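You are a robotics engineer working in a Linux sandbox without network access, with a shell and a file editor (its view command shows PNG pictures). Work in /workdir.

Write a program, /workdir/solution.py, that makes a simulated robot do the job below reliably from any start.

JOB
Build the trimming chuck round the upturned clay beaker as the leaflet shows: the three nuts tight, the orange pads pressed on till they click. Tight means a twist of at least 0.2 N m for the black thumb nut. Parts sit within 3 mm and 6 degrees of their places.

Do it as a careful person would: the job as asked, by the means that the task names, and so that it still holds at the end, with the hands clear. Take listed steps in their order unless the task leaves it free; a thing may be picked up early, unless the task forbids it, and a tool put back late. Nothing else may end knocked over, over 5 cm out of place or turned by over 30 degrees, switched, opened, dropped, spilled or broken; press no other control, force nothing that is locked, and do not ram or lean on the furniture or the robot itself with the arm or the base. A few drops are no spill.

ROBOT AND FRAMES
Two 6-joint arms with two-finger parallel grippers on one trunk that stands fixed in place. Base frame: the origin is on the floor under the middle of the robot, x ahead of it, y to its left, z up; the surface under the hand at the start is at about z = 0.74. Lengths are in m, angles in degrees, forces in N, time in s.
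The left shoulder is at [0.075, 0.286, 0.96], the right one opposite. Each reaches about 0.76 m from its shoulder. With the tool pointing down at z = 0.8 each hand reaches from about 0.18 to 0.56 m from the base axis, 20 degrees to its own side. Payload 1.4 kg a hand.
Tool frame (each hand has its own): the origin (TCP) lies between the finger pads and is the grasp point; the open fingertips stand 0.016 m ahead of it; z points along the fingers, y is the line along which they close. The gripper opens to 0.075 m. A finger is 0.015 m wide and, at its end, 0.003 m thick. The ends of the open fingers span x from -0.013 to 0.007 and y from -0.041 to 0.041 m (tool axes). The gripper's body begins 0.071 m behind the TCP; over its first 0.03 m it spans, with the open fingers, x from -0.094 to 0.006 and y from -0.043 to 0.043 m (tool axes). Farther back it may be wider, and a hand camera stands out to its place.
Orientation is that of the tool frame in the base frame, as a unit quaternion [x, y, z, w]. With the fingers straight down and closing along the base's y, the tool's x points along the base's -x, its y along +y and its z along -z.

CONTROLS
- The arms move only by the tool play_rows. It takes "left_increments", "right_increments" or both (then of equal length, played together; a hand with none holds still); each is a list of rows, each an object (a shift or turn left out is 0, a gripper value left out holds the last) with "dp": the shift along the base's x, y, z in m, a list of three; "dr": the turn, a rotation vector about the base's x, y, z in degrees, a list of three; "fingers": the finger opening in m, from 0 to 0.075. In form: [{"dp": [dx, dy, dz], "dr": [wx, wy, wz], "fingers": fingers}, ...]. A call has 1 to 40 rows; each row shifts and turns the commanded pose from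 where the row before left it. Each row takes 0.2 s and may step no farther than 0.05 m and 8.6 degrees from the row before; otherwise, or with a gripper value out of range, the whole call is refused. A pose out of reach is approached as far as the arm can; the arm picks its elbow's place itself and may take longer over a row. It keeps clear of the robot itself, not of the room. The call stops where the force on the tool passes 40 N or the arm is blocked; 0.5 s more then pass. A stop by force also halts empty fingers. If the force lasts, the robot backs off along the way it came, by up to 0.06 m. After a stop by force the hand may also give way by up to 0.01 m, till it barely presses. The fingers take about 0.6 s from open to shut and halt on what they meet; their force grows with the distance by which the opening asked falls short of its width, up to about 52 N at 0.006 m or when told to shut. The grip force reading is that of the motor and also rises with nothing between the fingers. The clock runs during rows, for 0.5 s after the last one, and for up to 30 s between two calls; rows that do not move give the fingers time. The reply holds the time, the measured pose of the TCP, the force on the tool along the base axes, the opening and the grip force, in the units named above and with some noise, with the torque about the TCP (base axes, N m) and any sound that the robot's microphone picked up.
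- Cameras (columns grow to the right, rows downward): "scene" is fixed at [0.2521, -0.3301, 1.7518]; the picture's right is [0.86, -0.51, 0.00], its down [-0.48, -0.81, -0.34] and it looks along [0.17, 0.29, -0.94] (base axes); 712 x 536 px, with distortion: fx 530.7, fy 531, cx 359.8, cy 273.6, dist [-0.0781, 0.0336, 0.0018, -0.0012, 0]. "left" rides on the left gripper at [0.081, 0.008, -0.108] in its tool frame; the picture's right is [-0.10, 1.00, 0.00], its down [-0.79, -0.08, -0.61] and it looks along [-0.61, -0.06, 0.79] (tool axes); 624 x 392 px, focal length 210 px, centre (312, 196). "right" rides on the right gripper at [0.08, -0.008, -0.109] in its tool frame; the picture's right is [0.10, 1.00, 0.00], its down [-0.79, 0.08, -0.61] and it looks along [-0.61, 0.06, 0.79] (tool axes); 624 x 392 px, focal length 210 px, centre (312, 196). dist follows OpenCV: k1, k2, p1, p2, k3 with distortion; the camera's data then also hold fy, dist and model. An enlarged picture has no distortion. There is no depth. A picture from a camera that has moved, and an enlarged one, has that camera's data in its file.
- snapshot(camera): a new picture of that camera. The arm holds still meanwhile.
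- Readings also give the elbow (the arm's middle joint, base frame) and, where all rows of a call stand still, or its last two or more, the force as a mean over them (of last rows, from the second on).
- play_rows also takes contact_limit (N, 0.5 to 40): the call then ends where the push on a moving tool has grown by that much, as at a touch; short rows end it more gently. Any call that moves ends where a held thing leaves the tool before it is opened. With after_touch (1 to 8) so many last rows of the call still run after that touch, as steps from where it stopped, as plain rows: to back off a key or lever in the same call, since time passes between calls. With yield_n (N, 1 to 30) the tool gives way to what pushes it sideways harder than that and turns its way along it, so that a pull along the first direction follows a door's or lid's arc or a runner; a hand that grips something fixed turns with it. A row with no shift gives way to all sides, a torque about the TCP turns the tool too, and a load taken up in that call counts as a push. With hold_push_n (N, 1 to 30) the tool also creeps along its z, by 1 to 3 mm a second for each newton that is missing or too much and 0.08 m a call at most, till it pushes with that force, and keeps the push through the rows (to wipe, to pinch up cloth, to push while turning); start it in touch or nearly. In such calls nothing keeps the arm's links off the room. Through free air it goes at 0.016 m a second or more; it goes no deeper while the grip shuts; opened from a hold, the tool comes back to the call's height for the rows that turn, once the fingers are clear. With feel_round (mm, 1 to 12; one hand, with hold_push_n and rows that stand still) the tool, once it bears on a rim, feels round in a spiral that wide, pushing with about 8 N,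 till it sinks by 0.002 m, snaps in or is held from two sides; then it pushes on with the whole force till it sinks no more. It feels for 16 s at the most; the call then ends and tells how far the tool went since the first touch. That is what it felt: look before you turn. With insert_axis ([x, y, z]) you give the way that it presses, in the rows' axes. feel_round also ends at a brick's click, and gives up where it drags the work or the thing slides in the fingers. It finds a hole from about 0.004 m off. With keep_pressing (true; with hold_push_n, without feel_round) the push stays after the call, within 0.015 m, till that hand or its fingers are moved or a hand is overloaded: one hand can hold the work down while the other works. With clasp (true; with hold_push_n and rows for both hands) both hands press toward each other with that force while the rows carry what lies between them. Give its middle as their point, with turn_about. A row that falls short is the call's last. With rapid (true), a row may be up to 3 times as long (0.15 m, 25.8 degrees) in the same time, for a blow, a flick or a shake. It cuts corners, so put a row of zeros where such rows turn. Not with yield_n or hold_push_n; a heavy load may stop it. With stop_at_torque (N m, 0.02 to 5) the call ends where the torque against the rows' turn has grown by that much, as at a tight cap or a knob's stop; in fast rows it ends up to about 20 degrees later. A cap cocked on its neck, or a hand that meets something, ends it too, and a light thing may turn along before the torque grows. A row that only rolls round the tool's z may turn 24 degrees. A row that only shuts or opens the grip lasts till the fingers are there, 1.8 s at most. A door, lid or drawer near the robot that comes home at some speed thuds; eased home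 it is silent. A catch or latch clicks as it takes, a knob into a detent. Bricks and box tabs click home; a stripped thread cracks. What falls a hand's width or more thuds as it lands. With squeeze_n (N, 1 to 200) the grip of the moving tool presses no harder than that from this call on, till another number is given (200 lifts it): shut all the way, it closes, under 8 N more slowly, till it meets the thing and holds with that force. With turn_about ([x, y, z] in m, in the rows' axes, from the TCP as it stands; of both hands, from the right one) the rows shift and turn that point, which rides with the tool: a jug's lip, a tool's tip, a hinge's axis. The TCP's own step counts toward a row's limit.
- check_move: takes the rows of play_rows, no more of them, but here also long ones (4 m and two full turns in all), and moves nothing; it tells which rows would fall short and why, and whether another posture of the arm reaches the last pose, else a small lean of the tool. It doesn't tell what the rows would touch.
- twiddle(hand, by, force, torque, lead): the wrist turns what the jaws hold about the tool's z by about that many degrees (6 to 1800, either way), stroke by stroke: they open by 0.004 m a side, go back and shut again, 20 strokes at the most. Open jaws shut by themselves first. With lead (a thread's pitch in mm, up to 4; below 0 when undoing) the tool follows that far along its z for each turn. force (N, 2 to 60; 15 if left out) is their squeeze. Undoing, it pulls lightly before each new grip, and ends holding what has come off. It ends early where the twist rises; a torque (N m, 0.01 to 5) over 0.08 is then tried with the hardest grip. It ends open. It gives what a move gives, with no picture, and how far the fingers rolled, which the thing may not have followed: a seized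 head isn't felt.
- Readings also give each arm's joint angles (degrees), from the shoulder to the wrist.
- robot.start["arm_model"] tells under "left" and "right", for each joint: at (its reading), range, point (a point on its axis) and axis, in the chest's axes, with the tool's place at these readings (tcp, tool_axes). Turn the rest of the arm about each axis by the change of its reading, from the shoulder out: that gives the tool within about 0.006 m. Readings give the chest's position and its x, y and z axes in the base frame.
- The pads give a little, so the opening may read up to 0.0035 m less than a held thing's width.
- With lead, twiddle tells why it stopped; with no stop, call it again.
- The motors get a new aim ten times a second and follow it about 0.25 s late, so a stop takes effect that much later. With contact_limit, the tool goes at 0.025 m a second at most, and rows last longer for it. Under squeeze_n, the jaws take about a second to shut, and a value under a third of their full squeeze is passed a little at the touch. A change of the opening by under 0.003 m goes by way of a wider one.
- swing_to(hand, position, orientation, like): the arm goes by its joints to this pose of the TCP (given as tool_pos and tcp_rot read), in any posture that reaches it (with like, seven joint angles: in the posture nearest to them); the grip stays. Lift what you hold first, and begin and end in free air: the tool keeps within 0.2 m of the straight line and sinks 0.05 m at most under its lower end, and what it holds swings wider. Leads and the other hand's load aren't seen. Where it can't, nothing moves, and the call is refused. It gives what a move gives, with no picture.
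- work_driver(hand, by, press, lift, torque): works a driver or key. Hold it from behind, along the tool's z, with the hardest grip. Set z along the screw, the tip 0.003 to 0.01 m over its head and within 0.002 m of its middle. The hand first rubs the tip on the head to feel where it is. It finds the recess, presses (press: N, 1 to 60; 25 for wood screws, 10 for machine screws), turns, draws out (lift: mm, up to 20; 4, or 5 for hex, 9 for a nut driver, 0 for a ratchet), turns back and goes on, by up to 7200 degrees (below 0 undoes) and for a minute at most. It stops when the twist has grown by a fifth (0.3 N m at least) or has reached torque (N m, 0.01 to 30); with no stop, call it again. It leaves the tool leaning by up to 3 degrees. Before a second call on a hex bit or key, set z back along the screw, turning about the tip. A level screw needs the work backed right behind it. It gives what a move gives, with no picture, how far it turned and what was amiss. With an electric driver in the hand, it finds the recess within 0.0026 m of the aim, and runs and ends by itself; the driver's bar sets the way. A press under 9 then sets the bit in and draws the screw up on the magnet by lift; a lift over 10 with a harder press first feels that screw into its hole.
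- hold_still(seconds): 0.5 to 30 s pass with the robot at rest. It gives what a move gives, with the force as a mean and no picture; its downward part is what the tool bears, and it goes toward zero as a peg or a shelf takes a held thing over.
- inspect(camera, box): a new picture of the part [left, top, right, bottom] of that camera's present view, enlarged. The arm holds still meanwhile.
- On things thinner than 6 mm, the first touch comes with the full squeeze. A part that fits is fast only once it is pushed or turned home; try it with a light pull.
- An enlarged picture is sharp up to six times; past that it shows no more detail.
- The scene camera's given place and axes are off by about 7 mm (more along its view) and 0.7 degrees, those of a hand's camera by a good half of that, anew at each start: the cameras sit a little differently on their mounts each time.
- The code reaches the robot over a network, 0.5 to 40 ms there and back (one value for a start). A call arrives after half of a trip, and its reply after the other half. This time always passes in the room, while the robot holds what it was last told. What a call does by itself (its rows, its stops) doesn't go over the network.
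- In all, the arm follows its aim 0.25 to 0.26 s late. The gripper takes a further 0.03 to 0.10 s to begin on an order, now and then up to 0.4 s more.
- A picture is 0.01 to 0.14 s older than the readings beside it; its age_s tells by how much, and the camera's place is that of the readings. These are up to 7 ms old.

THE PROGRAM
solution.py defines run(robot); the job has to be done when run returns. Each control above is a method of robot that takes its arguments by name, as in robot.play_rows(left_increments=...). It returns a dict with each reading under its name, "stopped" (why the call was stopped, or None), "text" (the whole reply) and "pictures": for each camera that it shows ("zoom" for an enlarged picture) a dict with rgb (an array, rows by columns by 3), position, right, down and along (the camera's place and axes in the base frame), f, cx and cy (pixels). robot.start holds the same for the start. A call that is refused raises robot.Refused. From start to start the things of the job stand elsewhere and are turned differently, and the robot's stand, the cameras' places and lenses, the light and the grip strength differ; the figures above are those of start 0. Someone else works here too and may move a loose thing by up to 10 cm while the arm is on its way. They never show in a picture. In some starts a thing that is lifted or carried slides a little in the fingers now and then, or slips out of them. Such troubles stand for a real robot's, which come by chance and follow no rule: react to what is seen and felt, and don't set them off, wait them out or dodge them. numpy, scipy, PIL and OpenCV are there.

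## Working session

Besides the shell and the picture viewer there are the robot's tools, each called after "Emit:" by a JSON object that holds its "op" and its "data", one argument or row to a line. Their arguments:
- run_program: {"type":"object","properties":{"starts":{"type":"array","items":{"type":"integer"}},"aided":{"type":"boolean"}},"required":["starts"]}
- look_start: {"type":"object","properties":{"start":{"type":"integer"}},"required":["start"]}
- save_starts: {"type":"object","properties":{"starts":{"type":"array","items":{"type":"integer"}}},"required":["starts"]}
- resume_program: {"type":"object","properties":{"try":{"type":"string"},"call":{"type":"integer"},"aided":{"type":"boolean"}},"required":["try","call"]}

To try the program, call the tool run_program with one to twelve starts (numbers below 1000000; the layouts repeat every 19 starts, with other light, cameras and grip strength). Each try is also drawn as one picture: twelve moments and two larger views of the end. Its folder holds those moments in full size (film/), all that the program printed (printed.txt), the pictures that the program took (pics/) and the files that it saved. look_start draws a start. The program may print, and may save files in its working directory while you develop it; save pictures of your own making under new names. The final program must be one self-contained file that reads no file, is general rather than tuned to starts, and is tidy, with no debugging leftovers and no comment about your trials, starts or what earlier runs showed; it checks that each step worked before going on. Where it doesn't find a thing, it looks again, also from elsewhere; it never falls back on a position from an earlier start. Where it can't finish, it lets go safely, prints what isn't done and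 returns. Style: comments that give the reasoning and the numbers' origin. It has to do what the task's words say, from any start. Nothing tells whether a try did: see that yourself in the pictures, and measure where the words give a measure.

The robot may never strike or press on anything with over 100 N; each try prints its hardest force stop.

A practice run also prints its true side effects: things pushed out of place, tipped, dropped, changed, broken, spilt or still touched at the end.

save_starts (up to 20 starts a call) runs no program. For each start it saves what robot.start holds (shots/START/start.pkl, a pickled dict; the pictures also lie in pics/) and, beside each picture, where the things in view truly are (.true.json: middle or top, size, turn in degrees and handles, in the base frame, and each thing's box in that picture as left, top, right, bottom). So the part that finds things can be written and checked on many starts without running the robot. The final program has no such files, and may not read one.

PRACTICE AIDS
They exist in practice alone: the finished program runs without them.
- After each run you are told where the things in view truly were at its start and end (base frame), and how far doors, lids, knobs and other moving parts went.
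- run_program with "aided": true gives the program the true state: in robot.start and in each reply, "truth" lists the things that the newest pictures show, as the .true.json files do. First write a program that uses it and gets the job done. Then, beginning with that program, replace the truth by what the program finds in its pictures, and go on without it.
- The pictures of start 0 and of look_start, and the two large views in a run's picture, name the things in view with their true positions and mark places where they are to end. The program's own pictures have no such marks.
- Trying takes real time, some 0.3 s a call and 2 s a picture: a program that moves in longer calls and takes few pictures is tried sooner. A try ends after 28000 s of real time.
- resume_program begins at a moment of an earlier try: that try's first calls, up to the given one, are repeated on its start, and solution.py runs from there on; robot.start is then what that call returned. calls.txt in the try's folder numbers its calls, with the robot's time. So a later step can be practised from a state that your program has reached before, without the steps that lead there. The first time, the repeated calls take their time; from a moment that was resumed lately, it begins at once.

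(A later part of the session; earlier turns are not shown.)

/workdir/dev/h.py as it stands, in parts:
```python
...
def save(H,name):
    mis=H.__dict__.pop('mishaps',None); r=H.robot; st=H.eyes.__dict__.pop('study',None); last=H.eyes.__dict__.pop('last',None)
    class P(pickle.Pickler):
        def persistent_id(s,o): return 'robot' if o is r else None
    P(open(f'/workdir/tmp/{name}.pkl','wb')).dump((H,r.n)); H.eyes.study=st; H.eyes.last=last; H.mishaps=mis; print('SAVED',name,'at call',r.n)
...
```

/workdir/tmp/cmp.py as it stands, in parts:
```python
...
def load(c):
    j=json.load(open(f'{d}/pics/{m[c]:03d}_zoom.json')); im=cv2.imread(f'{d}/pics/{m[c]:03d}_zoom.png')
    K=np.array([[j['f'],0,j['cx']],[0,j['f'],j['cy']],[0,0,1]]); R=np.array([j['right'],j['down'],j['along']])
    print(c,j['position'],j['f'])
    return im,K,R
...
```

```bash
cd /workdir; sed -n 1,420p src/70_moves.py
```

```text
# ---------------------------------------------------------------- handling

REGRIP = 1.5    # what setting a part down on the way counts as, against awkwardness
SHALLOW = 0.15  # and what each millimetre of a shallower grip does

HANDY = 0.55        # this far from its base an arm can still take a part at most angles
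RAKE_GAP = 6 * MM   # room between a rake and the part as it comes down

# One carry: the azimuths at which the part is taken and placed, and the pose it goes to.
Move = collections.namedtuple("Move", "cost thing arm pitch taken placed depth goal")


def slipped(grip):
    """How a held part may sit once it has swung between the pads, spun about its axis or slid along it."""
    for size in (-2, -1, 1, 2):
        yield frame(PAD_MIDDLE, rot([0, 12 * size * DEG, 0])) @ frame(-PAD_MIDDLE) @ grip
        yield grip @ upright(0, 0, 0, 12 * size * DEG)
        yield grip @ upright(0, 0, 6 * size * MM, 0)


class Hands:
    """Both arms and the cameras at work on the things of one table."""

    def __init__(self, robot):
        self.robot = robot
        self.arms = [Arm(robot, "left"), Arm(robot, "right")]
        self.things = []
        self.eyes = Eyes(robot, self.arms, self.things)
        self.ground = np.full(Relief.CELLS, TABLE + TALLEST, np.float32)
        self.plate = self.bench = None
        self.ghosts = []    # parts as they will stand in the finished chuck
        self.dropped = []   # parts as they were when they slipped out
        self.last_move = None
        self.failed = []    # the moves that went wrong in the present step

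    def other(self, arm):
        return self.arms[1 - self.arms.index(arm)]

    def loose(self, kind):
        return [thing for thing in self.things if thing.kind == kind and not thing.fitted]

    def relief(self, *without, extra=()):
        absent = [*without, *(arm.held for arm in self.arms)]
        return Relief(self.ground, [*extra, *(thing for thing in self.things if thing not in absent)])

    def look(self, wanted, centre, radius, *arms, thorough=False):
        """Fit things to close-ups by these arms' cameras (None: the scene's).

        Tells whether the first thing was found and none of the others is plainly missing.
        """
        pictures = [self.eyes.shoot(arm, centre, radius) for arm in arms]
        shares = self.eyes.study(pictures, wanted, thorough=thorough)
        return shares[wanted[0]] is not None and all(s is None or s >= FOUND for s in shares.values())

    def find_again(self, thing, margin, *arms):
        """Look at a part where it is believed to be; failing that, once more with every camera."""
        if not any(self.look([thing], thing.middle, thing.shape.reach + margin, *cameras)
                   for cameras in (arms, (*self.arms, None))):
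            raise self.astray(thing, "is not where it should be")

    def astray(self, thing, how):
        """The trouble of a part that is not to be had; what looked like it is trusted less from now on."""
        self.eyes.mirages.append(Thing(thing.kind, thing.pose))
        return Trouble(f"the {thing.kind} {how}")

    # ------------------------------------------------------------ getting about

    def aloft(self, arm, bearing, pitch=10 * DEG):
        """A pose high and near the arm's base."""
        place = arm.linkage.base + [0.26 * np.cos(bearing), 0.26 * np.sin(bearing), 1.0]
        return frame(place, tool_axes(bearing, pitch))

    def out_of_view(self, arm):
        """A pose aloft well to the arm's own side, unless that is where the scene camera is."""
        places = np.insert(Relief.places()[Relief.before_robot()][::97], 2, TABLE, 1)
        poses = [self.aloft(arm, arm.outward * bearing * DEG) for bearing in (85, 45, 0)]
        return min(poses, key=lambda pose: round(5 * np.mean(self.eyes.view_past(arm, pose, places) < 0)))

    def make_room(self, arm, way):
        """Send the other arm aside if it stands in this one's way."""
        other = self.other(arm)
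        if berth(arm, way, other).min() < min(0.035, berth(arm, [arm.pose], other)[0] - MM):
            self.travel(other, self.aloft(other, other.outward * 40 * DEG))

    def travel(self, arm, goal, opening=None):
        """Go to a pose by a clear way."""
        relief = self.relief()
        width = arm.opening if opening is None else max(opening, arm.opening)
        way = route(arm, arm.pose, goal, relief, width)
        if way is None:
            middle = self.aloft(arm, arm.bearing(arm.pose[:3, 3])[0])
            legs = [route(arm, *ends, relief, width) for ends in ((arm.pose, middle), (middle, goal))]
            if None in legs:
                raise Trouble(f"the {arm.side} arm finds no clear way")
            way = legs[0] + legs[1]
        self.make_room(arm, way)
        arm.journey(way, opening)

    def take_post(self, worker, centre, lowest, under=0.02):
        """Bring the idle hand's camera to where it sees the work across the worker's own view.

        Returns the idle arm, or None (the scene camera) if it has no place with that much room under it.
        """
        arm = self.other(worker)
        own_view = unit((centre - self.eyes.camera(worker)[:3, 3]) * [1, 1, 0])
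        poses = [arm.pose]
        for way, rise, distance, aside in itertools.product(
                np.arange(0, 360, 12) * DEG, np.array([22, 35, 50]) * DEG, (0.23, 0.3, 0.4, 0.5),
                np.array([-30, 0, 30]) * DEG):
            eye = centre + distance * rot(UP * way) @ [-np.cos(rise), 0, np.sin(rise)]
            # 22 degrees off the tool's axis the view passes well beyond the fingertips.
            axes = tool_axes(way + aside, 68 * DEG - rise)
            poses.append(frame(eye - axes @ arm.mount[:3, 3], axes))
        relief, poses = self.relief(), np.array(poses)
        for allowed in (lambda: arm.linkage.room(poses) > 25 * MM,
                        lambda: berth(arm, poses, worker, [lowest]) > 0.05,
                        lambda: relief.clearance(outline(arm, poses, WIDE_OPEN) - under * UP) > 0.02):
            poses = poses[allowed()]
            if not len(poses):
                return None
        cameras = poses @ arm.mount
        sight = centre - cameras[:, :3, 3]
        moves = norm(poses[:, :3, 3] - arm.pose[:3, 3])
        costs = (1.5 * (unit(sight * [1, 1, 0]) @ own_view) ** 2 + norm(sight) / 0.3
                 + 0.4 * (moves > MM) + 0.3 * moves + 6 * (1 - (unit(sight) * cameras[:, :3, 2]).sum(1)))
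        blockers = [(worker.solids(), worker.pose, 3 * MM)]
        blockers += [(t.shape.solids, t.pose, -0.3 * MM) for t in self.things
                     if t is not worker.held and norm(t.place - centre) < 0.25]
        points = centre + corners((-0.012, 0, 0.012), (-0.012, 0, 0.012), (0, 0.006))

        def cost_with_view(i):
            own = [(arm.solids(WIDE_OPEN)[:9], poses[i], 3 * MM)]
            return costs[i] + 4 * hidden(points, cameras[i, :3, 3], blockers + own).mean()

        for i in sorted(np.argsort(costs)[:60], key=cost_with_view)[:6]:
            if moves[i] < MM:
                return arm
            way = route(arm, arm.pose, poses[i], relief, WIDE_OPEN)
            if way and berth(arm, way, worker).min() > min(0.02, berth(arm, [arm.pose], worker)[0] - MM):
                arm.journey(way, WIDE_OPEN)
                return arm
        return None

    # ------------------------------------------------------------ taking stock

    def face(self, arm, aside):
        """Hold a hand aloft, looking that far to its own side of the plate (None: out of the way)."""
        if aside is None:
            return self.travel(arm, self.out_of_view(arm), WIDE_OPEN)
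        ahead = np.clip(arm.bearing(self.plate.place)[0], -1, 1) if self.plate else 0.0
        self.travel(arm, self.aloft(arm, ahead + arm.outward * aside, 30 * DEG), WIDE_OPEN)

    def face_both(self, aside):
        for arm in self.arms:
            self.face(arm, aside)

    def anchor(self):
        """Find the plate; as first seen it fixes the frame that cameras and arms are fitted into."""
        for aside, least in ((None, 0.55), (0.0, 0.55), (40 * DEG, FOUND), (None, FOUND)):
            self.face_both(aside)
            Overview(self.eyes).find("plate", least, [])
            if self.things:
                # Where it seems too high or askew, that is the camera's error.
                plate = self.plate = self.things[0]
                level = upright(*plate.place[:2], PLATE_FACE, heading(plate.pose))
                self.eyes.scene = level @ inverse(plate.pose) @ self.eyes.scene
                plate.pose, plate.fitted = level, True
                for spread in (STANDING, None):
                    plate.spread = spread
                    self.look([plate], plate.place, 0.13, None)
                return
        raise Trouble("the plate is nowhere to be seen")

    def missing(self):
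        """The kinds of which not all are accounted for."""
        return [kind for kind in KIT if sum(thing.kind == kind for thing in self.things) < KIT[kind]]

    def survey(self):
        """Find every loose part afresh, and how high other things may stand.

        The scene camera looks with the arms aside and with them ahead, as each hides some of
        the table. The hands' cameras add views from the side. Doubtful fits are taken last.
        """
        def overview(arm=None):
            view = Overview(self.eyes, arm)
            if disturbed:   # what has been moved, or has rolled, is still near the rest
                view.reachable &= self.on_table(view.places, 0.2)
            elif arm is None:
                self.eyes.laid_out.append(view.picture.tone)
            return view

        def map_clutter(view):
            hulls.append(view.clutter())
            self.ground = np.maximum(np.min(hulls, 0), Relief.bare(self.arms))

        def take_in(arm, least):
            view = overview(arm)
            for kind in self.missing():
                view.find(kind, least, hints[kind])
            map_clutter(view)

        self.face_both(None)
        hulls, disturbed = [], self.bench is not None
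        hints = {kind: [thing.pose for thing in self.loose(kind) if not thing.fallen] for kind in KIT}
        for thing, ghost in itertools.product(self.dropped, self.ghosts):
            if ghost.kind == thing.kind and apart(ghost.pose, thing.pose) < 0.03:
                hints[thing.kind].append(ghost.pose)    # it may have dropped into its seat
        self.things[:] = [thing for thing in self.things if thing.fitted]
        take_in(None, SURE)
        self.face_both(0.0)
        take_in(None, SURE)
        registered = [arm for arm in self.arms if self.register(arm)]
        for arm in registered:
            take_in(arm, SURE)
            self.face(arm, 40 * DEG)
            take_in(arm, SURE)
            for bearing in (75 * DEG, 10 * DEG):    # the table close round a shoulder lies below those views
                if self.missing() or any(arm.bearing(thing.place)[1] < 0.25 for thing in self.things):
                    self.travel(arm, self.aloft(arm, arm.outward * bearing, pitch=0.0))
                    take_in(arm, SURE)
        for least in (0.55, FOUND):
            for aside in (None, 0.0):
                if disturbed and self.missing():
                    self.face_both(aside)
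                    view = overview()
                    self.hunt(view, least + 0.1)
                    map_clutter(view)
            for aside, arm in itertools.product((20 * DEG, -20 * DEG, None), self.arms):
                if self.missing():
                    self.face(arm, aside)
                    take_in(arm if arm in registered and aside else None, least)
        if not disturbed:   # between the parts as they were laid out there is surely table
            self.bench = ConvexHull([thing.place[:2] for thing in self.things], qhull_options="QJ")

    def plausible(self, thing):
        """Whether a part can be where it seems to be: not deep under the plate, nor inside a thing."""
        def depth(a, b):
            points = carry(inverse(b.pose) @ a.pose, part_skin(a.kind, 3 * MM))
            return -min(solid.distance(points).min() for solid in b.shape.solids)

        # The solids lack their holes, so pins and rods may seem to pierce other parts.
        slender = "pin", "rod"
        depths = [depth(thing, other) for other in self.things if other.kind not in slender]
        depths += [depth(other, thing) for other in self.things if thing.kind in slender]
        way = thing.middle - self.plate.place
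        return max(depths) < 3.5 * MM and (way[2] > 0 or norm(way[:2]) > PLATE_RADIUS - 20 * MM)

    def hunt(self, view, least):
        """Seek what is missing, however it may lie, wherever the scene camera shows something new.

        From above alone, lying and leaning look much alike, so a hand's camera has the last word.
        """
        def promise(lead):
            kind, share, _, poses = lead
            thing = Thing(kind, poses[0])
            near = any(old.kind == kind and apart(old.pose, thing.pose) < 0.12 for old in self.dropped)
            return share * self.eyes.trust(thing) + 0.2 * near + 0.2 * self.plausible(thing)

        def quality(thing, learn=False):
            weight = self.eyes.trust(thing) * (1 if thing.spread is STANDING else 0.88)
            self.things.append(thing)
            share = self.eyes.study(pictures, [thing], learn)[thing] or 0
            self.things.pop()
            return share * weight

        leads = [(kind, *lead) for kind in self.missing() if kind in GRIPS for lead in view.leads(kind)]
        for kind, share, picture, poses in sorted(leads, key=promise, reverse=True)[:5]:
            centre = carry(poses[0], SHAPES[kind].middle)
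            taken = any(norm(thing.middle - centre) < 12 * MM for thing in self.things)
            if share < GONE or taken or kind not in self.missing():
                continue
            # While parts are missing the map is incomplete, so the hand stays well above the table.
            near, far = sorted(self.arms, key=lambda arm: arm.bearing(centre)[1])
            arm = (self.take_post(far, centre, far.pose, under=0.06)
                   or self.take_post(near, centre, near.pose, under=0.06))
            pictures = [picture, self.eyes.shoot(arm, centre, SHAPES[kind].reach + 25 * MM)]
            thing = max((Thing(kind, pose, spread) for pose in poses for spread in (STANDING, TUMBLED)),
                        key=quality)
            loose = thing.spread is TUMBLED  # DEV
            if quality(thing, learn=True) > least and self.plausible(thing):
                self.things.append(thing)
                view.strike(thing)
            print("  hunted", kind, thing in self.things, "loose" * loose, np.round(thing.middle, 3), round(tilt(thing.pose) / DEG), round(np.arctan2(thing.pose[1, 2], thing.pose[0, 2]) / DEG), round(self.eyes.last[1][thing] or 0, 2))  # DEV

    def check_table(self):
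        """Notice if a loose part has been moved, before an arm can run into it."""
        for thing in self.things:
            reach = thing.shape.reach
            if not thing.fitted and thing.kind != "rod" and self.eyes.in_view(thing.middle, reach + 15 * MM):
                picture = self.eyes.shoot(None, thing.middle, reach + 10 * MM)
                share = self.eyes.study([picture], [thing], learn=False)[thing]
                if share is not None and share < GONE and thing.watched:
                    raise Trouble(f"the {thing.kind} has been moved")
                thing.watched |= (share or 0) > SURE

    def register(self, arm):
        """Tie an arm to the plate; its camera is first tied to its fingers."""
        for rise in (0, 20 * MM, 40 * MM):
            if rise:
                arm.glide(raised(arm.pose, 20 * MM))
            arm.calibrated = arm.calibrated or self.eyes.calibrate(arm)
            if arm.calibrated and self.look([self.plate], self.plate.place, 0.14, arm, None, thorough=True):
                return True
        return False

    # ------------------------------------------------------------ picking up and setting down

    def dislike(self, pitch, azimuth):
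        """By arm: the extra cost of grips like those that went wrong, so that the next try differs."""
        extra = np.zeros((len(self.arms), *np.broadcast(pitch, azimuth).shape))
        for move in self.failed:
            for used in {move.taken, move.placed} - {None}:
                unlike = np.hypot((pitch - move.pitch) / (15 * DEG), wrap(azimuth - used) / (35 * DEG))
                extra[self.arms.index(move.arm)] += 0.5 * np.exp(-unlike ** 2)
        return extra

    def costs(self, kind, place, relief, **options):
        """The awkwardness of holding a part at a place, by arm, pitch and azimuth."""
        costs = [grip_costs(arm, kind, place, relief, **options) for arm in self.arms]
        return costs + self.dislike(PITCHES[:, None], AZIMUTHS)

    def tool_costs(self, kind, tools, relief, spare=7 * MM, **options):
        """The same by arm for any tool poses."""
        openings = open_for(kind, spare), open_for(kind, 0)
        return np.array([awkwardness(arm, tools, relief, openings, **options) for arm in self.arms])

    def costs_at(self, kind, goal, relief, onward=(), **options):
        """The same for letting go of it at a goal, and at that goal's shifts onward."""
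        lean = goal[:3, :3] @ rot(-UP * heading(goal))
        return np.max([self.costs(kind, goal[:3, 3] + shift, relief, spare=RELEASE, lean=lean, **options)
                       for shift in (0, *onward)], 0)

    def spare_spots(self, thing, relief, count=8):
        """Empty places on the table, the handiest for the two arms first."""
        height = relief.layers[0].reshape(relief.CELLS)
        room = ndimage.distance_transform_edt(height < TABLE + MM)[::5, ::5] * relief.CELL
        places = relief.places()[::5, ::5]
        radius = thing.shape.reach if thing.fallen else np.abs(np.array(thing.shape.bounds)[:, :2]).max()
        distances = np.array([arm.bearing(places)[1] for arm in self.arms])
        costs = (np.abs(distances - 0.38).max(0) + 0.3 * norm(places - self.plate.place[:2])
                 - np.minimum(room, radius + 0.05))
        costs[(room < radius + 0.022) | (distances.min(0) > HANDY) | ~self.on_table(places)] = np.inf
        spots = []
        while len(spots) < count and np.isfinite(costs.min()):
            spots.append(np.r_[places.reshape(-1, 2)[costs.argmin()], TABLE])
            costs[norm(places - spots[-1][:2]) < 0.05] = np.inf
        return spots

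    def stands(self, thing, relief):
        """Where a part can be stood aside: a rod in an empty hole of the rack, others on the table."""
        if thing.kind != "rod":
            return self.spare_spots(thing, relief)
        holes = [rack.pose @ hole for rack in self.loose("rack") for hole in RACK_HOLES]
        rods = [rod for rod in self.loose("rod") if rod is not thing]
        return [hole[:3, 3] for hole in holes if all(apart(hole, rod.pose) > 0.02 for rod in rods)]

    def on_table(self, places, margin=0.04):
        sides = self.bench.equations
        return (places[..., :2] @ sides[:, :2].T + sides[:, 2]).max(-1) < margin

    def plan(self, thing, goal, rise, onward=()):
        """The next move toward a goal that is entered from that far above.

        Where no one grip suits both ends, the part goes by way of a spare spot, where
        it can change hands and pitch and be turned.
        """
        kind, relief = thing.kind, self.relief(thing)
        if thing.fallen:
            ends = [thing.pose]
            if kind == "pin":   # it is the same either way up
                ends.append(thing.pose @ frame(UP * thing.shape.height, rot([np.pi, 0, 0])))
            plans = [(self.plan_fallen(thing, pose, goal, rise, relief), pose) for pose in ends]
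            move, thing.pose = min(plans, key=lambda plan: plan[0].cost)
            return move
        turn = round(wrap(heading(goal) - heading(thing.pose)) / TURN_STEP) % len(AZIMUTHS)
        regrip = REGRIP * (4 if kind == "rod" else 1)     # a rod has to be threaded into the rack
        far_out = min(arm.bearing(thing.place)[1] for arm in self.arms) > HANDY

        @functools.lru_cache(None)
        def standing(place, depth, slack=3 * MM):
            return self.costs(kind, np.array(place), relief, slack=slack, depth=depth)

        moves, plain = [], standing(tuple(thing.place), PLAIN, 0)
        for depth in [PLAIN, *SHALLOW_GRIPS.get(kind, ())]:
            # Fingertips may squeeze a round part away, so that is only risked well within reach.
            here = standing(tuple(thing.place), depth, 0) + depth[1] * far_out
            there = self.costs_at(kind, goal, relief, onward, rise=rise, depth=depth) + SHALLOW * sum(depth)
            direct = Carry(kind, here, there)
            moves.append(Move(direct.costs[turn], thing, *direct.choice(turn, self.arms), depth, goal))
            if moves[-1].cost <= plain.min() + there.min() + regrip:
                continue
            for place in map(tuple, self.stands(thing, relief)):
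                spot = standing(place, PLAIN)
                first, rest = Carry(kind, plain, spot), Carry(kind, standing(place, depth), there).costs
                rest = np.minimum(rest, chained(Carry(kind, spot, spot).costs, rest)[0] + REGRIP)
                total, share = (table[turn] for table in chained(first.costs, rest))
                pose = upright(*place, heading(thing.pose) + AZIMUTHS[share])
                moves.append(Move(total + regrip, thing, *first.choice(share, self.arms), PLAIN, pose))
        return min(moves, key=by_score)

    def plan_fallen(self, thing, pose, goal, rise, relief):
        """The same for a part that lies at pose.

        Taken with the fingers leaning toward its foot, it can be tipped upright without the hand
        getting level. Where no such grip is to be had, it is first laid down anew in the open.
        """
        kind, hinge, lying = thing.kind, unit(np.cross(UP, pose[:3, 2])), TOPPLED[thing.kind][0]
        grips, held = fallen_grips(kind, pose)
        pitches, azimuths, depths = zip(*grips)
        over = max(thing.overlap(pose @ held[0]) + 6 * MM, 25 * MM)
        here = self.tool_costs(kind, pose @ held, relief, 6 * MM, rise=over)
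        here += self.dislike(np.array(pitches), np.array(azimuths))
        spins = np.array([upright(0, 0, 0, azimuth) for azimuth in AZIMUTHS[::2]])
        targets = [] if kind in SLANTS else [(goal, 0)]
        targets += [(frame(place), SLANTS.get(kind, 0)) for place in self.stands(thing, relief)[:4]]
        targets += [(frame(place), lying) for place in self.spare_spots(thing, relief, 4)]
        moves, onward = [Move(np.inf, thing, *[None] * 6)], np.full_like(here, np.inf)
        for target, slant in targets:
```

```bash
cd /workdir; python - <<'E'
import glob,json,os
from PIL import Image, ImageDraw
P='runs/062_start416/pics/'
fs=sorted(glob.glob(P+'*.png'),key=lambda f:int(os.path.basename(f).split('_')[0]))
print([os.path.basename(f) for f in fs[:8]], len(fs))
# pictures numbered by their own count? map to calls
L=[l.split() for l in open('runs/062_start416/calls.txt')]
print(sum(l[3] in('inspect','snapshot') for l in L), os.path.basename(fs[-1]))
E
sed -n 420,677p src/70_moves.py
```

```text
['000_scene.png', '000_left.png', '000_right.png', '005_zoom.png', '006_zoom.png', '007_zoom.png', '008_zoom.png', '012_zoom.png'] 557
554 1042_zoom.png
        for target, slant in targets:
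            poses = target @ spins @ resting(kind, rot(hinge * (slant * DEG - tilt(pose))) @ pose[:3, :3])
            tools = poses @ held[:, None]
            if target is goal:
                there = self.tool_costs(kind, tools, relief, RELEASE, rise=rise)
                there[:, [depth != PLAIN for depth in depths]] = np.inf
            else:
                there = self.tool_costs(kind, tools, relief, rise=35 * MM, slack=2 * MM) + REGRIP
            if slant == lying:
                there += (there + onward[..., None]).min((0, 1))
            else:
                onward = np.minimum(onward, there.min(2))
            total = here[..., None] + there
            arm, grip, spin = np.unravel_index(total.argmin(), total.shape)
            moves.append(Move(total.min(), thing, self.arms[arm], pitches[grip], azimuths[grip],
                              None if slant else azimuth_of(tools[grip, spin]), depths[grip],
                              goal if target is goal else poses[spin]))
        return min(moves, key=by_score)

    def straddle(self, arm, thing, azimuth, pitch, depth=PLAIN, spare=7 * MM):
        """Bring the open fingers down on both sides of a part, looking at each stage."""
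        def grip(height=0.0):
            return raised(hold(thing.kind, thing.pose, azimuth, pitch, depth), height)

        hold = fallen_grip if thing.fallen else grip_pose
        clear = thing.overlap(grip())
        self.travel(arm, pulled_in(arm, [grip(clear + 25 * MM)])[0], open_for(thing.kind, spare))
        self.make_room(arm, [grip()])
        self.find_again(thing, 25 * MM, arm)
        arm.glide(grip(clear + 4 * MM))
        self.find_again(thing, 5 * MM, arm)
        arm.glide(grip())
        self.find_again(thing, 5 * MM, arm)
        if norm(gap(grip(), arm.pose)[:3]) > 1.2 * MM:
            arm.glide(grip())

    def grasp(self, move):
        arm, thing = move.arm, move.thing
        print("plan", thing.kind, round(move.cost, 2), arm.side, round(move.pitch / DEG), round(wrap(move.taken) / DEG), move.placed and round(wrap(move.placed) / DEG), "lying" * int(thing.fallen), move.depth, thing.place, move.goal[:3, 3])  # DEV
        width, tips, squeeze = GRIPS[thing.kind]
        self.last_move = move
        self.straddle(arm, thing, move.taken, move.pitch, move.depth)
        arm.set_fingers(0.0, squeeze_n=squeeze)
        if abs(arm.opening - width * MM) > 4.5 * MM:
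            raise self.astray(thing, "was not between the fingers")
        arm.heard_click = thing.watched = False
        arm.held, arm.grip, arm.grip_spread = thing, inverse(arm.pose) @ thing.pose, FRESH_GRIP
        arm.grip[1, 3] -= carry(arm.grip, UP * (tips + move.depth[0] + 4) * MM)[1]     # the jaws centre it

    def pick(self, move):
        arm, thing = move.arm, move.thing
        self.grasp(move)
        # What has rolled under the rim of the plate has to be drawn out before it is lifted.
        points = carry(thing.pose, thing.shape.points) - self.plate.place
        inmost = points[norm(points[:, :2]).argmin()]
        under = PLATE_RADIUS + 3 * MM - norm(inmost[:2])
        if thing.fallen and under > 0 and inmost[2] < -15 * MM:
            arm.glide(shifted(arm.pose, unit(inmost * [1, 1, 0]) * under + 2 * MM * UP))
        arm.glide(pulled_in(arm, [raised(arm.pose, 25 * MM)], 4 * MM)[0])
        self.check_hold(arm)

    def check_hold(self, arm, *watchers):
        """See how the part sits in the fingers now, as it may have slid or swung."""
        def share(grip, learn=False):
            arm.grip, arm.grip_spread = grip, FRESH_GRIP
            return self.eyes.study(pictures, [thing], learn)[thing]

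        thing, grip = arm.held, arm.grip
        if arm.opening < (GRIPS[thing.kind][0] - 5) * MM:
            raise Trouble(f"the {thing.kind} has slipped out")
        middle = carry(arm.pose @ grip, thing.shape.middle)
        pictures = [self.eyes.shoot(camera, middle, thing.shape.reach + 12 * MM)
                    for camera in (arm, *watchers)]
        seen = share(grip, learn=True)
        if seen is None:    # it is hidden from the cameras, so the fingers' word has to do
            thing.pose = arm.pose @ grip
        elif seen < SURE:
            slip = max(slipped(grip), key=lambda slip: share(slip) or 0)
            print("!! slip", thing.kind, round(seen, 2), share(slip))  # DEV
            if (share(slip) or 0) > max(SURE, seen + 0.15):
                share(slip, learn=True)     # the plan no longer fits, but it can now be put down well
                raise Trouble(f"the {thing.kind} has shifted in the fingers")
            if share(grip, learn=True) < FOUND:
                raise self.astray(thing, "is not to be seen in the fingers")

    def holding(self, arm, pose, azimuth, height=0.0):
        """The tool pose that puts the held part over pose; a round one may face any way."""
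        if arm.held.kind != "slider" and azimuth is not None:
            pose = pose @ upright(0, 0, 0, azimuth - azimuth_of(pose @ inverse(arm.grip)))
        return raised(pose @ inverse(arm.grip), height)

    def lower(self, arm, pose, azimuth, end, leg=6 * MM, give=3 * MM):
        """Bring the held part down to a height over pose, or until it bears.

        The arm is a spring of some 2 N/mm, so how far it stays behind its command tells the
        push better than the force reading does. The joints' friction alone can hold it back by
        3 mm, but then it keeps moving. Returns the height that the part got to.
        """
        def reached():
            return (arm.pose @ arm.grip)[2, 3] - pose[2, 3]

        height = reached() - max(arm.lag[2], 0)
        while height > end + 1e-6:
            heights, before = np.linspace(height, max(height - leg, end), 4)[1:], reached()
            height = heights[-1]
            if not arm.reach_for([self.holding(arm, pose, azimuth, h) for h in heights]):
                raise Trouble(f"the {arm.side} arm was stopped with the {arm.held.kind}")
            if arm.lag[2] > give + 3 * MM * (before - reached() > 0.4 * leg):
                break
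        return reached()

    def let_go(self, arm):
        """Take the push off, open the fingers a little and draw them up clear of the part."""
        thing = arm.held
        arm.play([nudged(arm.reading, np.r_[0, 0, -MM, 0, 0, 0])] * 2)
        thing.pose, thing.spread = arm.pose @ arm.grip, doubt(2, 2)
        arm.held = None
        under_collar = thing.kind == "rod" and carry(inverse(arm.grip), PAD_MIDDLE)[2] < ROD_COLLAR
        arm.set_fingers(open_for(thing.kind, RELEASE + 3.5 * MM * under_collar), squeeze_n=200)
        self.rise_from(arm, thing)

    def rise_from(self, arm, thing):
        arm.glide(pulled_in(arm, [raised(arm.pose, thing.overlap(arm.pose) + 12 * MM)], 3 * MM)[0])

    def set_down(self, arm, pose, azimuth):
        """Put the held part on the table."""
        thing = arm.held
        self.travel(arm, self.holding(arm, pose, azimuth, 30 * MM))
        self.check_hold(arm)
        arm.glide(self.holding(arm, pose, azimuth, 6 * MM))
        self.lower(arm, pose, azimuth, -12 * MM, leg=3 * MM, give=2.5 * MM)
        self.let_go(arm)
        pose = nudged(pose, gap(thing.pose, pose) * [1, 1, 0, 0, 0, 1])
        if tilt(pose) < 45 * DEG:   # from a slant it has dropped onto its foot
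            pose = upright(*pose[:2, 3], TABLE, heading(pose))
        thing.pose, thing.spread = pose, STANDING
        self.find_again(thing, 10 * MM, arm)

    def fetch(self, things, goal, rise, onward=()):
        """Get one of the parts in hand, held so that it can go to the goal; the last move."""
        for _ in range(5):
            move = min((self.plan(thing, goal, rise, onward) for thing in things), key=by_score)
            things = [move.thing]
            if np.isfinite(move.cost):
                self.pick(move)
                if move.goal is goal:
                    return move
                self.set_down(move.arm, move.goal, move.placed)
            elif self.takeable(move.thing):
                break
            else:
                self.free_up(move.thing)
        raise self.astray(things[0], "cannot be brought to its place")

    def put_aside(self, arm):
        """Stand the held part wherever that is easiest."""
        thing, relief = arm.held, self.relief()
        options = [upright(*place, azimuth) for place in self.stands(thing, relief) for azimuth in AZIMUTHS]
        tools = np.array(options).reshape(-1, 4, 4) @ inverse(arm.grip)
        costs = awkwardness(arm, tools, relief, [open_for(thing.kind)], slack=3 * MM)
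        if not np.isfinite(costs).any():
            raise Trouble(f"there is no place to put the {thing.kind}")
        self.set_down(arm, options[costs.argmin()], azimuth_of(tools[costs.argmin()]))

    # ------------------------------------------------------------ parts that no hand can take

    def takeable(self, thing, *without, extra=()):
        relief = self.relief(thing, *without, extra=extra)
        if thing.fallen:
            tools = thing.pose @ fallen_grips(thing.kind, thing.pose)[1]
            return np.isfinite(self.tool_costs(thing.kind, tools, relief, 6 * MM)).any()
        return np.isfinite(self.costs(thing.kind, thing.place, relief, slack=MM)).any()

    def carry_off(self, thing):
        """Carry a part to a spare spot that the finished chuck leaves open; whether that can be done."""
        here = self.costs(thing.kind, thing.place, self.relief(thing))
        later, moves = self.relief(thing, extra=self.ghosts), []
        for place in self.spare_spots(thing, later) if np.isfinite(here.min()) else ():
            way = Carry(thing.kind, here, self.costs(thing.kind, place, later, slack=3 * MM))
            turn = way.costs.argmin()
            pose = upright(*place, heading(thing.pose) + AZIMUTHS[turn])
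            moves.append(Move(way.costs[turn], thing, *way.choice(turn, self.arms), PLAIN, pose))
        move = min(moves, key=by_score, default=None)
        if move is None or not np.isfinite(move.cost):
            return False
        self.pick(move)
        self.set_down(move.arm, move.goal, move.placed)
        return True

    def free_up(self, thing, later=()):
        """See to it that a part can be taken, even once the later things stand in the chuck."""
        for _ in range(4):
            if self.takeable(thing, extra=later):
                return
            if not thing.fallen and (self.carry_off(thing) or self.rake(thing, later)):
                continue
            near = [other for other in self.things if 0 < apart(other.pose, thing.pose) < 0.2
                    and not (other.fitted or other.fallen or other.kind in ("rack", "rod"))]
            if not any(self.takeable(thing, other) and self.carry_off(other) for other in near):
                break
        raise self.astray(thing, "is where no hand can take it")

    def rake_ways(self, thing, later):
        """Clear ways to push a part, as (awkwardness of taking it afterwards, angle, shifts)."""
        relief, ahead = self.relief(thing), self.relief(thing, extra=later)
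        body = carry(thing.pose, part_skin(thing.kind, 5 * MM)) + MM * UP
        for angle, length in itertools.product(AZIMUTHS[::2], (0.03, 0.055, 0.08)):
            shifts = np.outer(np.linspace(-RAKE_GAP, length, 8), rot(UP * angle)[:, 0])
            end = thing.place + shifts[-1]
            if self.on_table(end) and relief.clearance(body + shifts[1:, None]).min() > 7 * MM:
                # Where one push is not enough, it should at least bring the part nearer.
                then = min(self.costs(thing.kind, end, ahead, slack=4 * MM).min(),
                           100 * min(arm.bearing(end)[1] for arm in self.arms))
                yield then + 40 * length, angle, shifts

    def rake(self, thing, later):
        """Draw a part toward where it can be taken; whether there is a way to.

        A slider held on its side is a hook that reaches 5 cm beyond the fingers, and the hand
        is then rolled so that its camera no longer keeps it from leaning.
        """
        rakes = [other for other in self.loose("slider") if other is not thing and self.takeable(other)]
        relief, body, best = self.relief(thing), part_skin("slider", 5 * MM), (np.inf,)
        for then, angle, shifts in sorted(self.rake_ways(thing, later), key=by_score) if rakes else ():
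            for slope in np.arange(15, 166, 15) * DEG if then + 6 < best[0] else ():
                pose = rake_pose(thing, angle, slope)
                if relief.clearance(carry(pose, body) + shifts[:, None]).min() > 5 * MM:
                    hold = self.costs_at("slider", shifted(pose, shifts[0]), relief, [shifts[-1] - shifts[0]],
                                         rise=40 * MM, slack=4 * MM)
                    cost = then + hold[:, PITCHES < 46 * DEG].min()     # as it can be taken off the table
                    if cost < best[0]:
                        best = cost, angle, slope, shifts
        if best[0] == np.inf:
            return False
        cost, angle, slope, shifts = best
        print("push", thing.kind, thing.place, round(cost, 1), round(angle / DEG), round(slope / DEG), shifts[-1] / MM)  # DEV
        start = shifted(rake_pose(thing, angle, slope), shifts[0])
        arm = self.fetch(rakes, start, 40 * MM, [shifts[-1] - shifts[0]]).arm

        def beside(shift, height=0.0):
            pose = self.holding(arm, shifted(rake_pose(thing, angle, slope), shift), None, height)
            return pulled_in(arm, [pose], 2 * MM)[0]

        self.travel(arm, beside(shifts[0], 40 * MM))
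        self.check_hold(arm)
        for height in (15 * MM, 0.0):
            self.find_again(thing, 40 * MM, arm)
            arm.glide(beside(shifts[0], height))
        self.find_again(thing, 40 * MM, arm)
        arm.glide(beside(shifts[-1]), 4 * MM)
        print("   pushed", np.round(arm.lag[:3] / MM, 1), arm.force)  # DEV
        for height in (0.0, 40 * MM):
            arm.glide(beside(shifts[-1] + shifts[0], height))
        thing.pose, thing.spread = shifted(thing.pose, shifts[-1]), doubt((8, 8, 0.2), (0.1, 0.1, 15))
        thing.watched = False
        self.find_again(thing, 35 * MM, arm)
        self.put_aside(arm)
        return True
```

```bash
cd /workdir; sed -n 60,261p src/50_room.py; cat dev/h2.py | head -80
```

```text
    They are lowered by what a tilt of two degrees can do, so that the margin under the
    gripper's body is wider than that under the fingertips.
    """
    poses = np.asarray(poses)
    local = arm.skin(opening)
    if load is not None:
        local = np.r_[local, load]
    points = local @ poses[:, :3, :3].transpose(0, 2, 1) + poses[:, None, :3, 3]
    points[..., 2] -= 0.5 * MM + 0.035 * norm(local)
    across = arm.linkage.solve(poses)[2][:, 1, None] * 0.04     # half the width of the links
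    spine = spread_along(arm.linkage.limb(poses)[:, 1:], 9) - 0.045 * UP
    return np.concatenate([points, spine, spine + across, spine - across], 1)


def spread_along(corners, count):
    """Points along each line that joins the corners, count to a piece."""
    shares = np.linspace(0, 1, count)[:, None]
    points = corners[:, :-1, None] * (1 - shares) + corners[:, 1:, None] * shares
    return points.reshape(len(corners), -1, 3)


def beads(arm, poses):
    """Centres of balls, some 5 cm in radius, that together hold the arm at each pose."""
    poses = np.asarray(poses)
    hand = np.r_[corners((-70, -10), (-25, 25), [-75]), [(-10, 0, -15), (-44, 0, -120), (70, 0, -120)]] * MM
    return np.concatenate([spread_along(arm.linkage.limb(poses), 6),
                           hand @ poses[:, :3, :3].transpose(0, 2, 1) + poses[:, None, :3, 3]], 1)


def berth(arm, poses, other, other_poses=()):
    """Room (m) between the arm at each pose and the other, where that is and is about to be."""
    theirs = beads(other, [other.pose, *other_poses]).reshape(-1, 3)
    between_them = beads(arm, poses)[:, :, None] - theirs
    return norm(between_them).min((1, 2)) - 0.10


def pulled_in(arm, poses, spare=8 * MM):
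    """The poses drawn toward the arm's base as far as needed to leave it some spare reach."""
    poses = np.array(poses)
    for _ in range(4):
        short = np.maximum(spare - arm.linkage.solve(arm.roughly_as_read(poses))[3], 0)
        poses[:, :2, 3] -= unit(poses[:, :2, 3] - arm.linkage.base[:2]) * short[:, None]
    return poses


def sweep(arm, start, end, step):
    """Poses from start to end, swinging level round the arm's base."""
    def polar(pose):
        bearing, radius = arm.bearing(pose[:3, 3])
        azimuth = azimuth_of(pose)
        lean = rot(-UP * azimuth) @ pose[:3, :3]
        return np.array([bearing, radius, pose[2, 3], bearing + wrap(azimuth - bearing)]), lean

    (first, lean), (last, final_lean) = polar(start), polar(end)
    change, turn = last - first, rotvec(final_lean @ lean.T)
    length = norm(change[:3] * [max(first[1], last[1]), 1, 1])
    count = int(max(length / step, np.hypot(change[3], norm(turn)) / (7.5 * DEG))) + 1
    poses = []
    for share in np.arange(1, count + 1) / count:
        bearing, radius, height, azimuth = first + share * change
        position = arm.linkage.base + [radius * np.cos(bearing), radius * np.sin(bearing), height]
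        poses.append(frame(position, rot(UP * azimuth) @ rot(turn * share) @ lean))
    return pulled_in(arm, poses)


def unwind(arm, start, end, step):
    """The same with each joint turning evenly, which is less level but keeps off the joints' stops."""
    first, last = arm.as_read(start), arm.as_read(end)
    change = arm.linkage.solve(last)[0] - arm.linkage.solve(first)[0]
    count = int(max(norm(change * [0.6, 0.5, 0.4, 0.2, 0.2, 0]) / step, norm(change) / (7.5 * DEG))) + 1
    readings = [arm.linkage.turned(first, change * (i + 1) / count) for i in range(count)]
    return [nudged(reading, arm.effect(reading) @ arm.error) for reading in readings]


def climb(arm, pose, clearance):
    """Poses that lead upward from a pose, swerving or leaning only where reach or room run out."""
    def ease(poses):
        return np.minimum(arm.room(poses), 8 * MM), np.minimum(clearance(poses), 12 * MM)

    moves = np.array(list(itertools.product((-1, 0, 1), (-1, 0, 1), (0, 1), (-1, 0, 1))))
    worth = (3 * moves[:, 2] - 0.5 * norm(moves[:, [0, 1, 3]])) * MM - ~moves.any(1)
    (room,), (clear,) = ease([pose])
    for _ in range(40):
        options = [raised(pose, 15 * MM)]
        rooms, clears = ease(options)
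        best = 0
        if rooms[0] < room or clears[0] < clear:
            options = [nudged(pose, np.r_[move[:3] * [7, 7, 12] * MM, pose[:3, 1] * move[3] * 3 * DEG])
                       for move in moves]
            rooms, clears = ease(options)
            allowed = (rooms >= min(room, 2 * MM)) & (clears >= min(clear, 4 * MM))
            best = np.where(allowed, worth + rooms + clears, -2).argmax()
        pose, room, clear = options[best], rooms[best], clears[best]
        yield pose


def route(arm, start, goal, relief, opening=None):
    """The lowest way up, across and down that keeps well clear of things, or None."""
    load = None if arm.held is None else carry(arm.grip, part_skin(arm.held.kind, 5 * MM))
    pace = 0.04 if load is None else 0.03

    def clearance(poses, under=0.0):
        return relief.clearance(outline(arm, poses, opening, load) - under * UP)

    legs = [start], [goal]
    climbs = [climb(arm, leg[0], clearance) for leg in legs]
    for height in np.arange(min(start[2, 3], goal[2, 3]), 1.1, 15 * MM):
        for leg, onward in zip(legs, climbs):
            while leg[-1][2, 3] < height - 5 * MM and (pose := next(onward, None)) is not None:
                leg.append(pose)
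        tops = [leg[-1] for leg in legs]
        swing = sweep if arm.room(sweep(arm, *tops, pace / 3)).min() >= 2 * MM else unwind
        across = swing(arm, *tops, pace / 3)
        # The arm trails its command and cuts corners, hence 15 mm under it and beside it,
        # and a halt before it goes down.
        if clearance([tops[0], *across], 15 * MM).min() >= 15 * MM and arm.room(across).min() >= 2 * MM:
            return [*legs[0][1:], *swing(arm, *tops, pace), *tops[1:] * 2, *legs[1][::-1]]
    return None


PITCHES = np.arange(-39, 67, 3) * DEG
TURN_STEP = 5 * DEG
AZIMUTHS = np.arange(72) * TURN_STEP


@functools.lru_cache(None)
def grip_table(kind, depth):
    """Tool poses on a part at the origin, for each pitch and azimuth."""
    return np.array([[grip_pose(kind, np.eye(4), azimuth, pitch, depth) for azimuth in AZIMUTHS]
                     for pitch in PITCHES])


def fallen_grips(kind, pose):
    """Each (pitch, azimuth, depth) at which only the pads meet a lying part; the tool in its frame."""
    ahead = np.arctan2(pose[1, 2], pose[0, 2])
    hand, grips = hand_solids(round(GRIPS[kind][0] + 1.5), "left"), {}
    for pitch, azimuth, depth in itertools.product(PITCHES[::2], (ahead, ahead + np.pi),
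                                                   [PLAIN, *LOW_GRIPS.get(kind, ())]):
        part = inverse(fallen_grip(kind, pose, azimuth, pitch, depth)) @ pose
        if all(solid.distance(carry(part, part_skin(kind, 1.5 * MM))).min() > 0 for solid in hand):
            grips[pitch, azimuth, depth] = inverse(part)
    return list(grips), np.reshape(list(grips.values()), (-1, 4, 4))


def awkwardness(arm, poses, relief, openings, rise=25 * MM, slack=0.0, view=True):
    """How awkward each tool pose is, to be reached from that far above (inf: impossible).

    A lean, a turned wrist, a stretched arm, a narrow gap and a blocked view each cost precision.
    """
    turn = wrap(azimuth_of(poses) - arm.bearing(poses[..., :3, 3])[0])
    pitch = np.arctan2(-poses[..., 2, 0], -poses[..., 2, 2])
    costs = np.abs(pitch - 12 * DEG) / (30 * DEG) + (turn / (70 * DEG)) ** 2
    possible = arm.linkage.room(poses) > -25 * MM
    near = poses[possible]
    if len(near):
        above = near.copy()
        above[:, 2, 3] += rise
        room = np.minimum(arm.room(near), arm.room(above))
        extra = np.where(room < 2 * MM + slack, np.inf, 3 * np.exp(-np.abs(room) / (10 * MM)))
        reached = np.isfinite(extra)
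        if reached.any():
            clear = np.min([relief.clearance(outline(arm, near[reached], o)) for o in openings], 0)
            extra[reached] += np.where(clear < MM + slack, np.inf, 6 * np.exp(-clear / (5 * MM)))
            sight = np.linspace(arm.mount[:3, 3], PAD_MIDDLE, 20)[:-3]
            sight = sight @ near[:, :3, :3].transpose(0, 2, 1) + near[:, None, :3, 3]
            extra += view * (relief.clearance(sight) < 8 * MM)
        costs[possible] += extra
    costs[~possible] = np.inf
    return costs


def grip_costs(arm, kind, place, relief, spare=7 * MM, lean=None, depth=PLAIN, **options):
    """The awkwardness of holding a part that stands (or leans) at place, for each pitch and azimuth."""
    openings = open_for(kind, spare), open_for(kind, 0)
    return awkwardness(arm, frame(place, lean) @ grip_table(kind, depth), relief, openings, **options)


class Carry:
    """The best way to take a part from one place to another, for each turn it may be given.

    The pitch must be the same at both ends for the part to stay upright. Costs are
    tables by arm, pitch and azimuth; a round part may be turned by any amount.
    """

    def __init__(self, kind, here, there):
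        turns = np.arange(len(AZIMUTHS))
        self.total = np.stack([here + np.roll(there, -turn, -1) for turn in turns])
        costs = self.total.min((1, 2, 3))
        self.turns = turns if kind == "slider" else np.full_like(turns, costs.argmin())
        self.costs = costs[self.turns]

    def choice(self, turn, arms):
        """The arm, the pitch, and the azimuths at the two ends."""
        turn = self.turns[turn]
        arm, pitch, azimuth = np.unravel_index(self.total[turn].argmin(), self.total.shape[1:])
        return arms[arm], PITCHES[pitch], AZIMUTHS[azimuth], AZIMUTHS[azimuth] + AZIMUTHS[turn]


def chained(first, second):
    """Costs of two carries in a row by total turn, and the first one's share of that turn."""
    table = np.stack([cost + np.roll(second, turn) for turn, cost in enumerate(first)])
    return table.min(0), table.argmin(0)
"""dev runner: real Job with logging"""
from h import *
import h, traceback
h.KEEP=False
def start(robot):
    robot=Count(robot); H=Job(robot); instrument(H); watch(H); return H
def watch(H):
    import lib
    find=Overview.find
    if not hasattr(Overview,'_w'):
        Overview._w=1
        def f(s,kind,*a,**k):
            n=len(s.eyes.things); find(s,kind,*a,**k)
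            if s.log: print(f'  find[{s.name}]',kind,[(float(q),*map(float,p),*['lying']*int(l),*['no']*(not ok)) for q,p,l,ok in s.log[:4]])
        Overview.find=f
        sv=Hands.survey
        def g(s):
            sv(s); n=s.robot.n
            rel=s.relief().layers[0].reshape(Relief.CELLS)
            cv2.imwrite(f'M{n:04d}.png',cv2.applyColorMap(((rel-TABLE)/0.2*255).clip(0,255).astype(np.uint8),cv2.COLORMAP_JET)[130:620,130:830][::-1,::-1])
            print('MISSING',{k:n-sum(t.kind==k for t in s.things) for k,n in KIT.items() if sum(t.kind==k for t in s.things)<n},'cal',[show6(gap(a.mount,a.given_mount))[:3] for a in s.arms])
        Hands.survey=g
        ns=Job.next_seat
        def nx(s):
            seat=ns(s); print('=====',seat,'call',s.robot.n,'t',s.robot.t)
            if seat: save(s,f's_{tag()}_{s.robot.n}')
            return seat
        Job.next_seat=nx
def tag(): return os.path.basename(os.getcwd())

def go(H,fn):
    """run fn, keeping the chatter in log.txt and printing only its tail"""
    import io,contextlib
    with open('log.txt','w',buffering=1) as f, contextlib.redirect_stdout(f):
        try: fn()
        except BaseException: traceback.print_exc(file=f)
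    L=open('log.txt').read().split('\n')
    print('\n'.join(l[:170] for l in L if l.startswith('!!')))
    print('\n'.join(l[:170] for l in L[-3:]))

def whole(H,fresh=True):
    def f():
        try:
            H.build(); print('BUILT',H.robot.t)
        except H.mishaps as t:
            H.free_hands(); print('GAVE UP',repr(t))
    go(H,f)
```

```bash
cd /workdir; cat > tmp/m416.py <<'E'
import glob,json,os,sys
import numpy as np
from PIL import Image, ImageDraw
P='runs/062_start416/pics/'
fs=sorted(glob.glob(P+'*_zoom.png'),key=lambda f:int(os.path.basename(f).split('_')[0]))
L=[l.split() for l in open('runs/062_start416/calls.txt')]
I=[(int(l[0]),l[1]) for l in L if l[3] in('inspect','snapshot')]
M={c:(f,t) for (c,t),f in zip(I,fs)}
cs=[int(a) for a in sys.argv[2:]]
W=Image.new('RGB',(300*5,300*((len(cs)+4)//5)))
for i,c in enumerate(cs):
    f,t=M[c]; im=Image.open(f).convert('RGB'); im.thumbnail((300,300))
    j=json.load(open(f[:-4]+'.json'))
    ImageDraw.Draw(im).text((3,3),f"{c} {t}s {np.round(j['position'],3)}",fill=(0,255,0))
    W.paste(im,(300*(i%5),300*(i//5)))
W.save(sys.argv[1])
E
python tmp/m416.py tmp/m416.png 275 276 280 281 283 285 287 296 342 344 640 642 644 647 659 715 716 717 718 767; sed -n '286,297p;343,353p;644,660p;713,725p' runs/062_start416/calls.txt | tr '\n' ';'
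```

```text
286 334.0 s play_rows;287 334.0 s inspect;288 335.6 s play_rows;289 336.5 s play_rows;290 338.4 s play_rows;291 339.6 s play_rows;292 342.5 s play_rows;293 350.5 s play_rows;294 359.1 s play_rows;295 360.2 s play_rows;296 360.2 s inspect;297 360.7 s inspect;343 418.2 s play_rows;344 418.2 s inspect;345 420.1 s play_rows;346 421.1 s play_rows;347 422.0 s play_rows;348 423.9 s play_rows;349 429.1 s play_rows;350 437.7 s play_rows;351 438.8 s play_rows;352 438.8 s inspect;353 439.2 s inspect;644 980.4 s inspect;645 981.5 s play_rows;646 986.6 s play_rows;647 986.6 s inspect;648 987.9 s play_rows;649 992.8 s play_rows;650 993.9 s play_rows;651 999.3 s play_rows;652 1000.4 s play_rows;653 1001.3 s play_rows;654 1002.4 s play_rows;655 1004.8 s play_rows;656 1013.4 s play_rows;657 1014.9 s play_rows;658 1022.9 s play_rows;659 1022.9 s inspect;660 1023.3 s inspect;713 1066.3 s inspect;714 1073.1 s play_rows;715 1073.1 s inspect;716 1073.2 s inspect;717 1073.3 s inspect;718 1073.3 s inspect;719 1074.6 s play_rows;720 1075.7 s play_rows;721 1079.0 s play_rows;722 1084.2 s play_rows;723 1092.2 s play_rows;724 1092.2 s inspect;725 1092.7 s inspect;
```

View /workdir/tmp/m416.png

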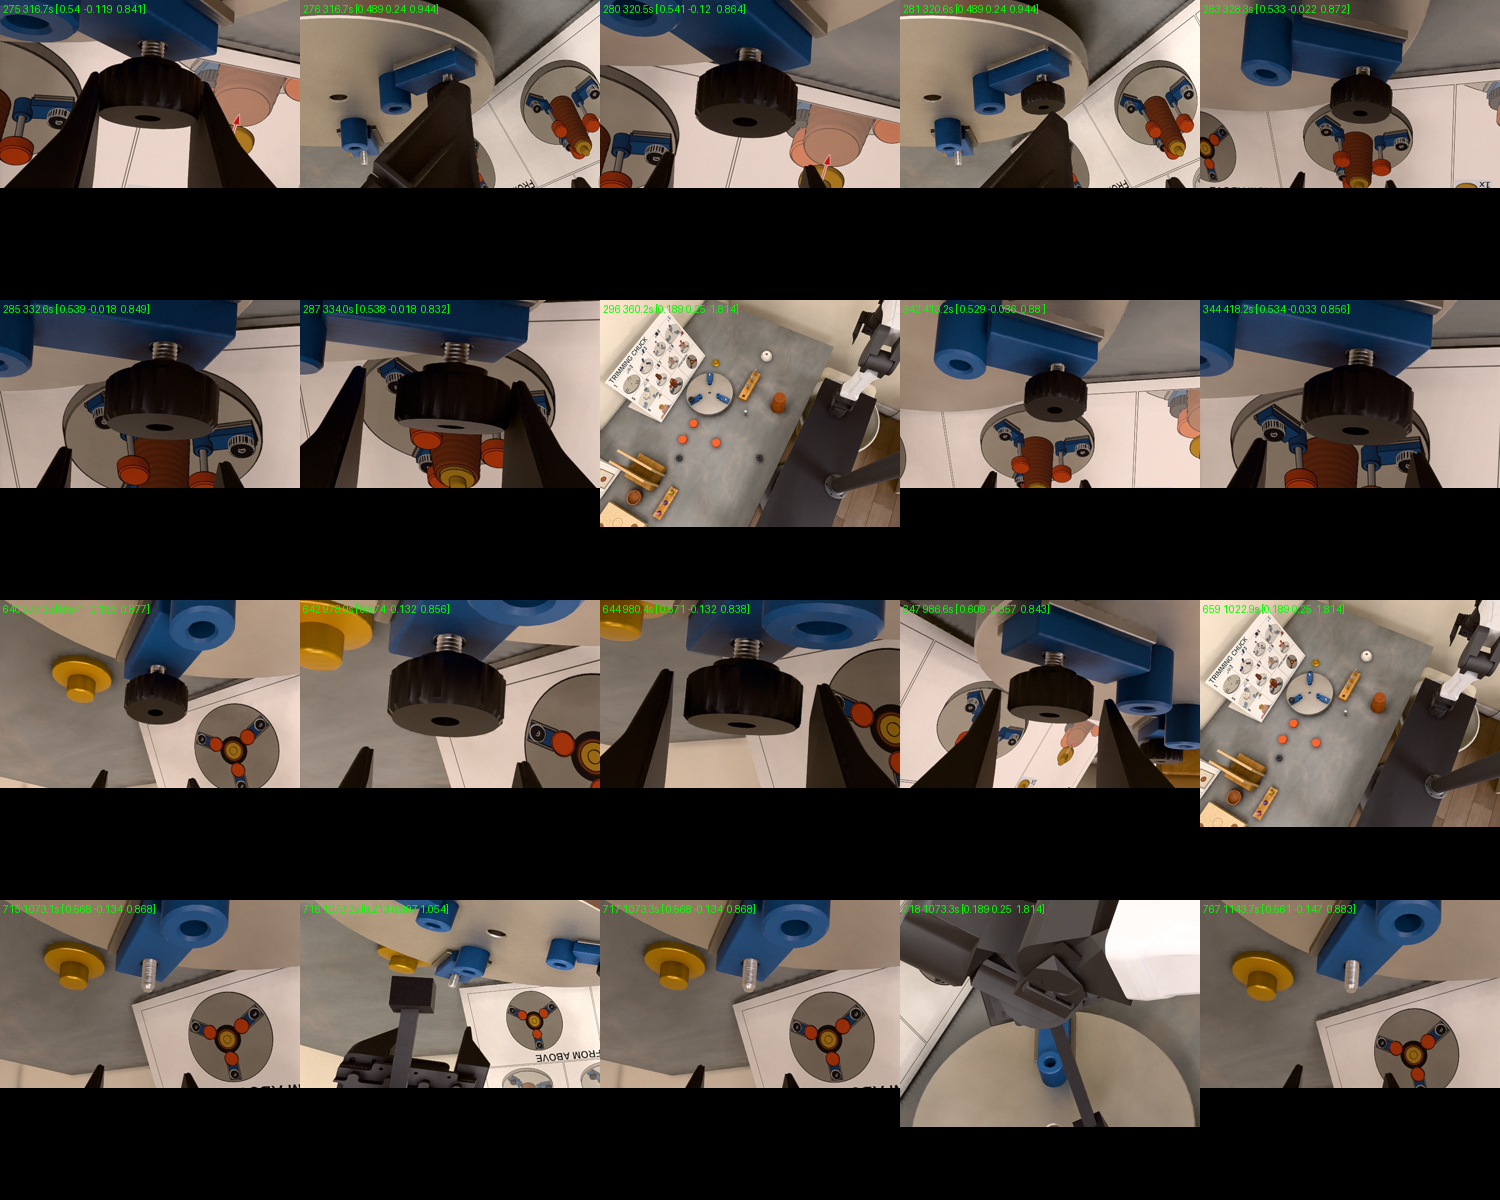

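Emit:
{"op": "save_starts", "data": {
  "starts": [416]
}}

```text
shots/416: start.pkl, pics/000_scene.true.json, pics/000_right.true.json, pics/000_left.true.json
```

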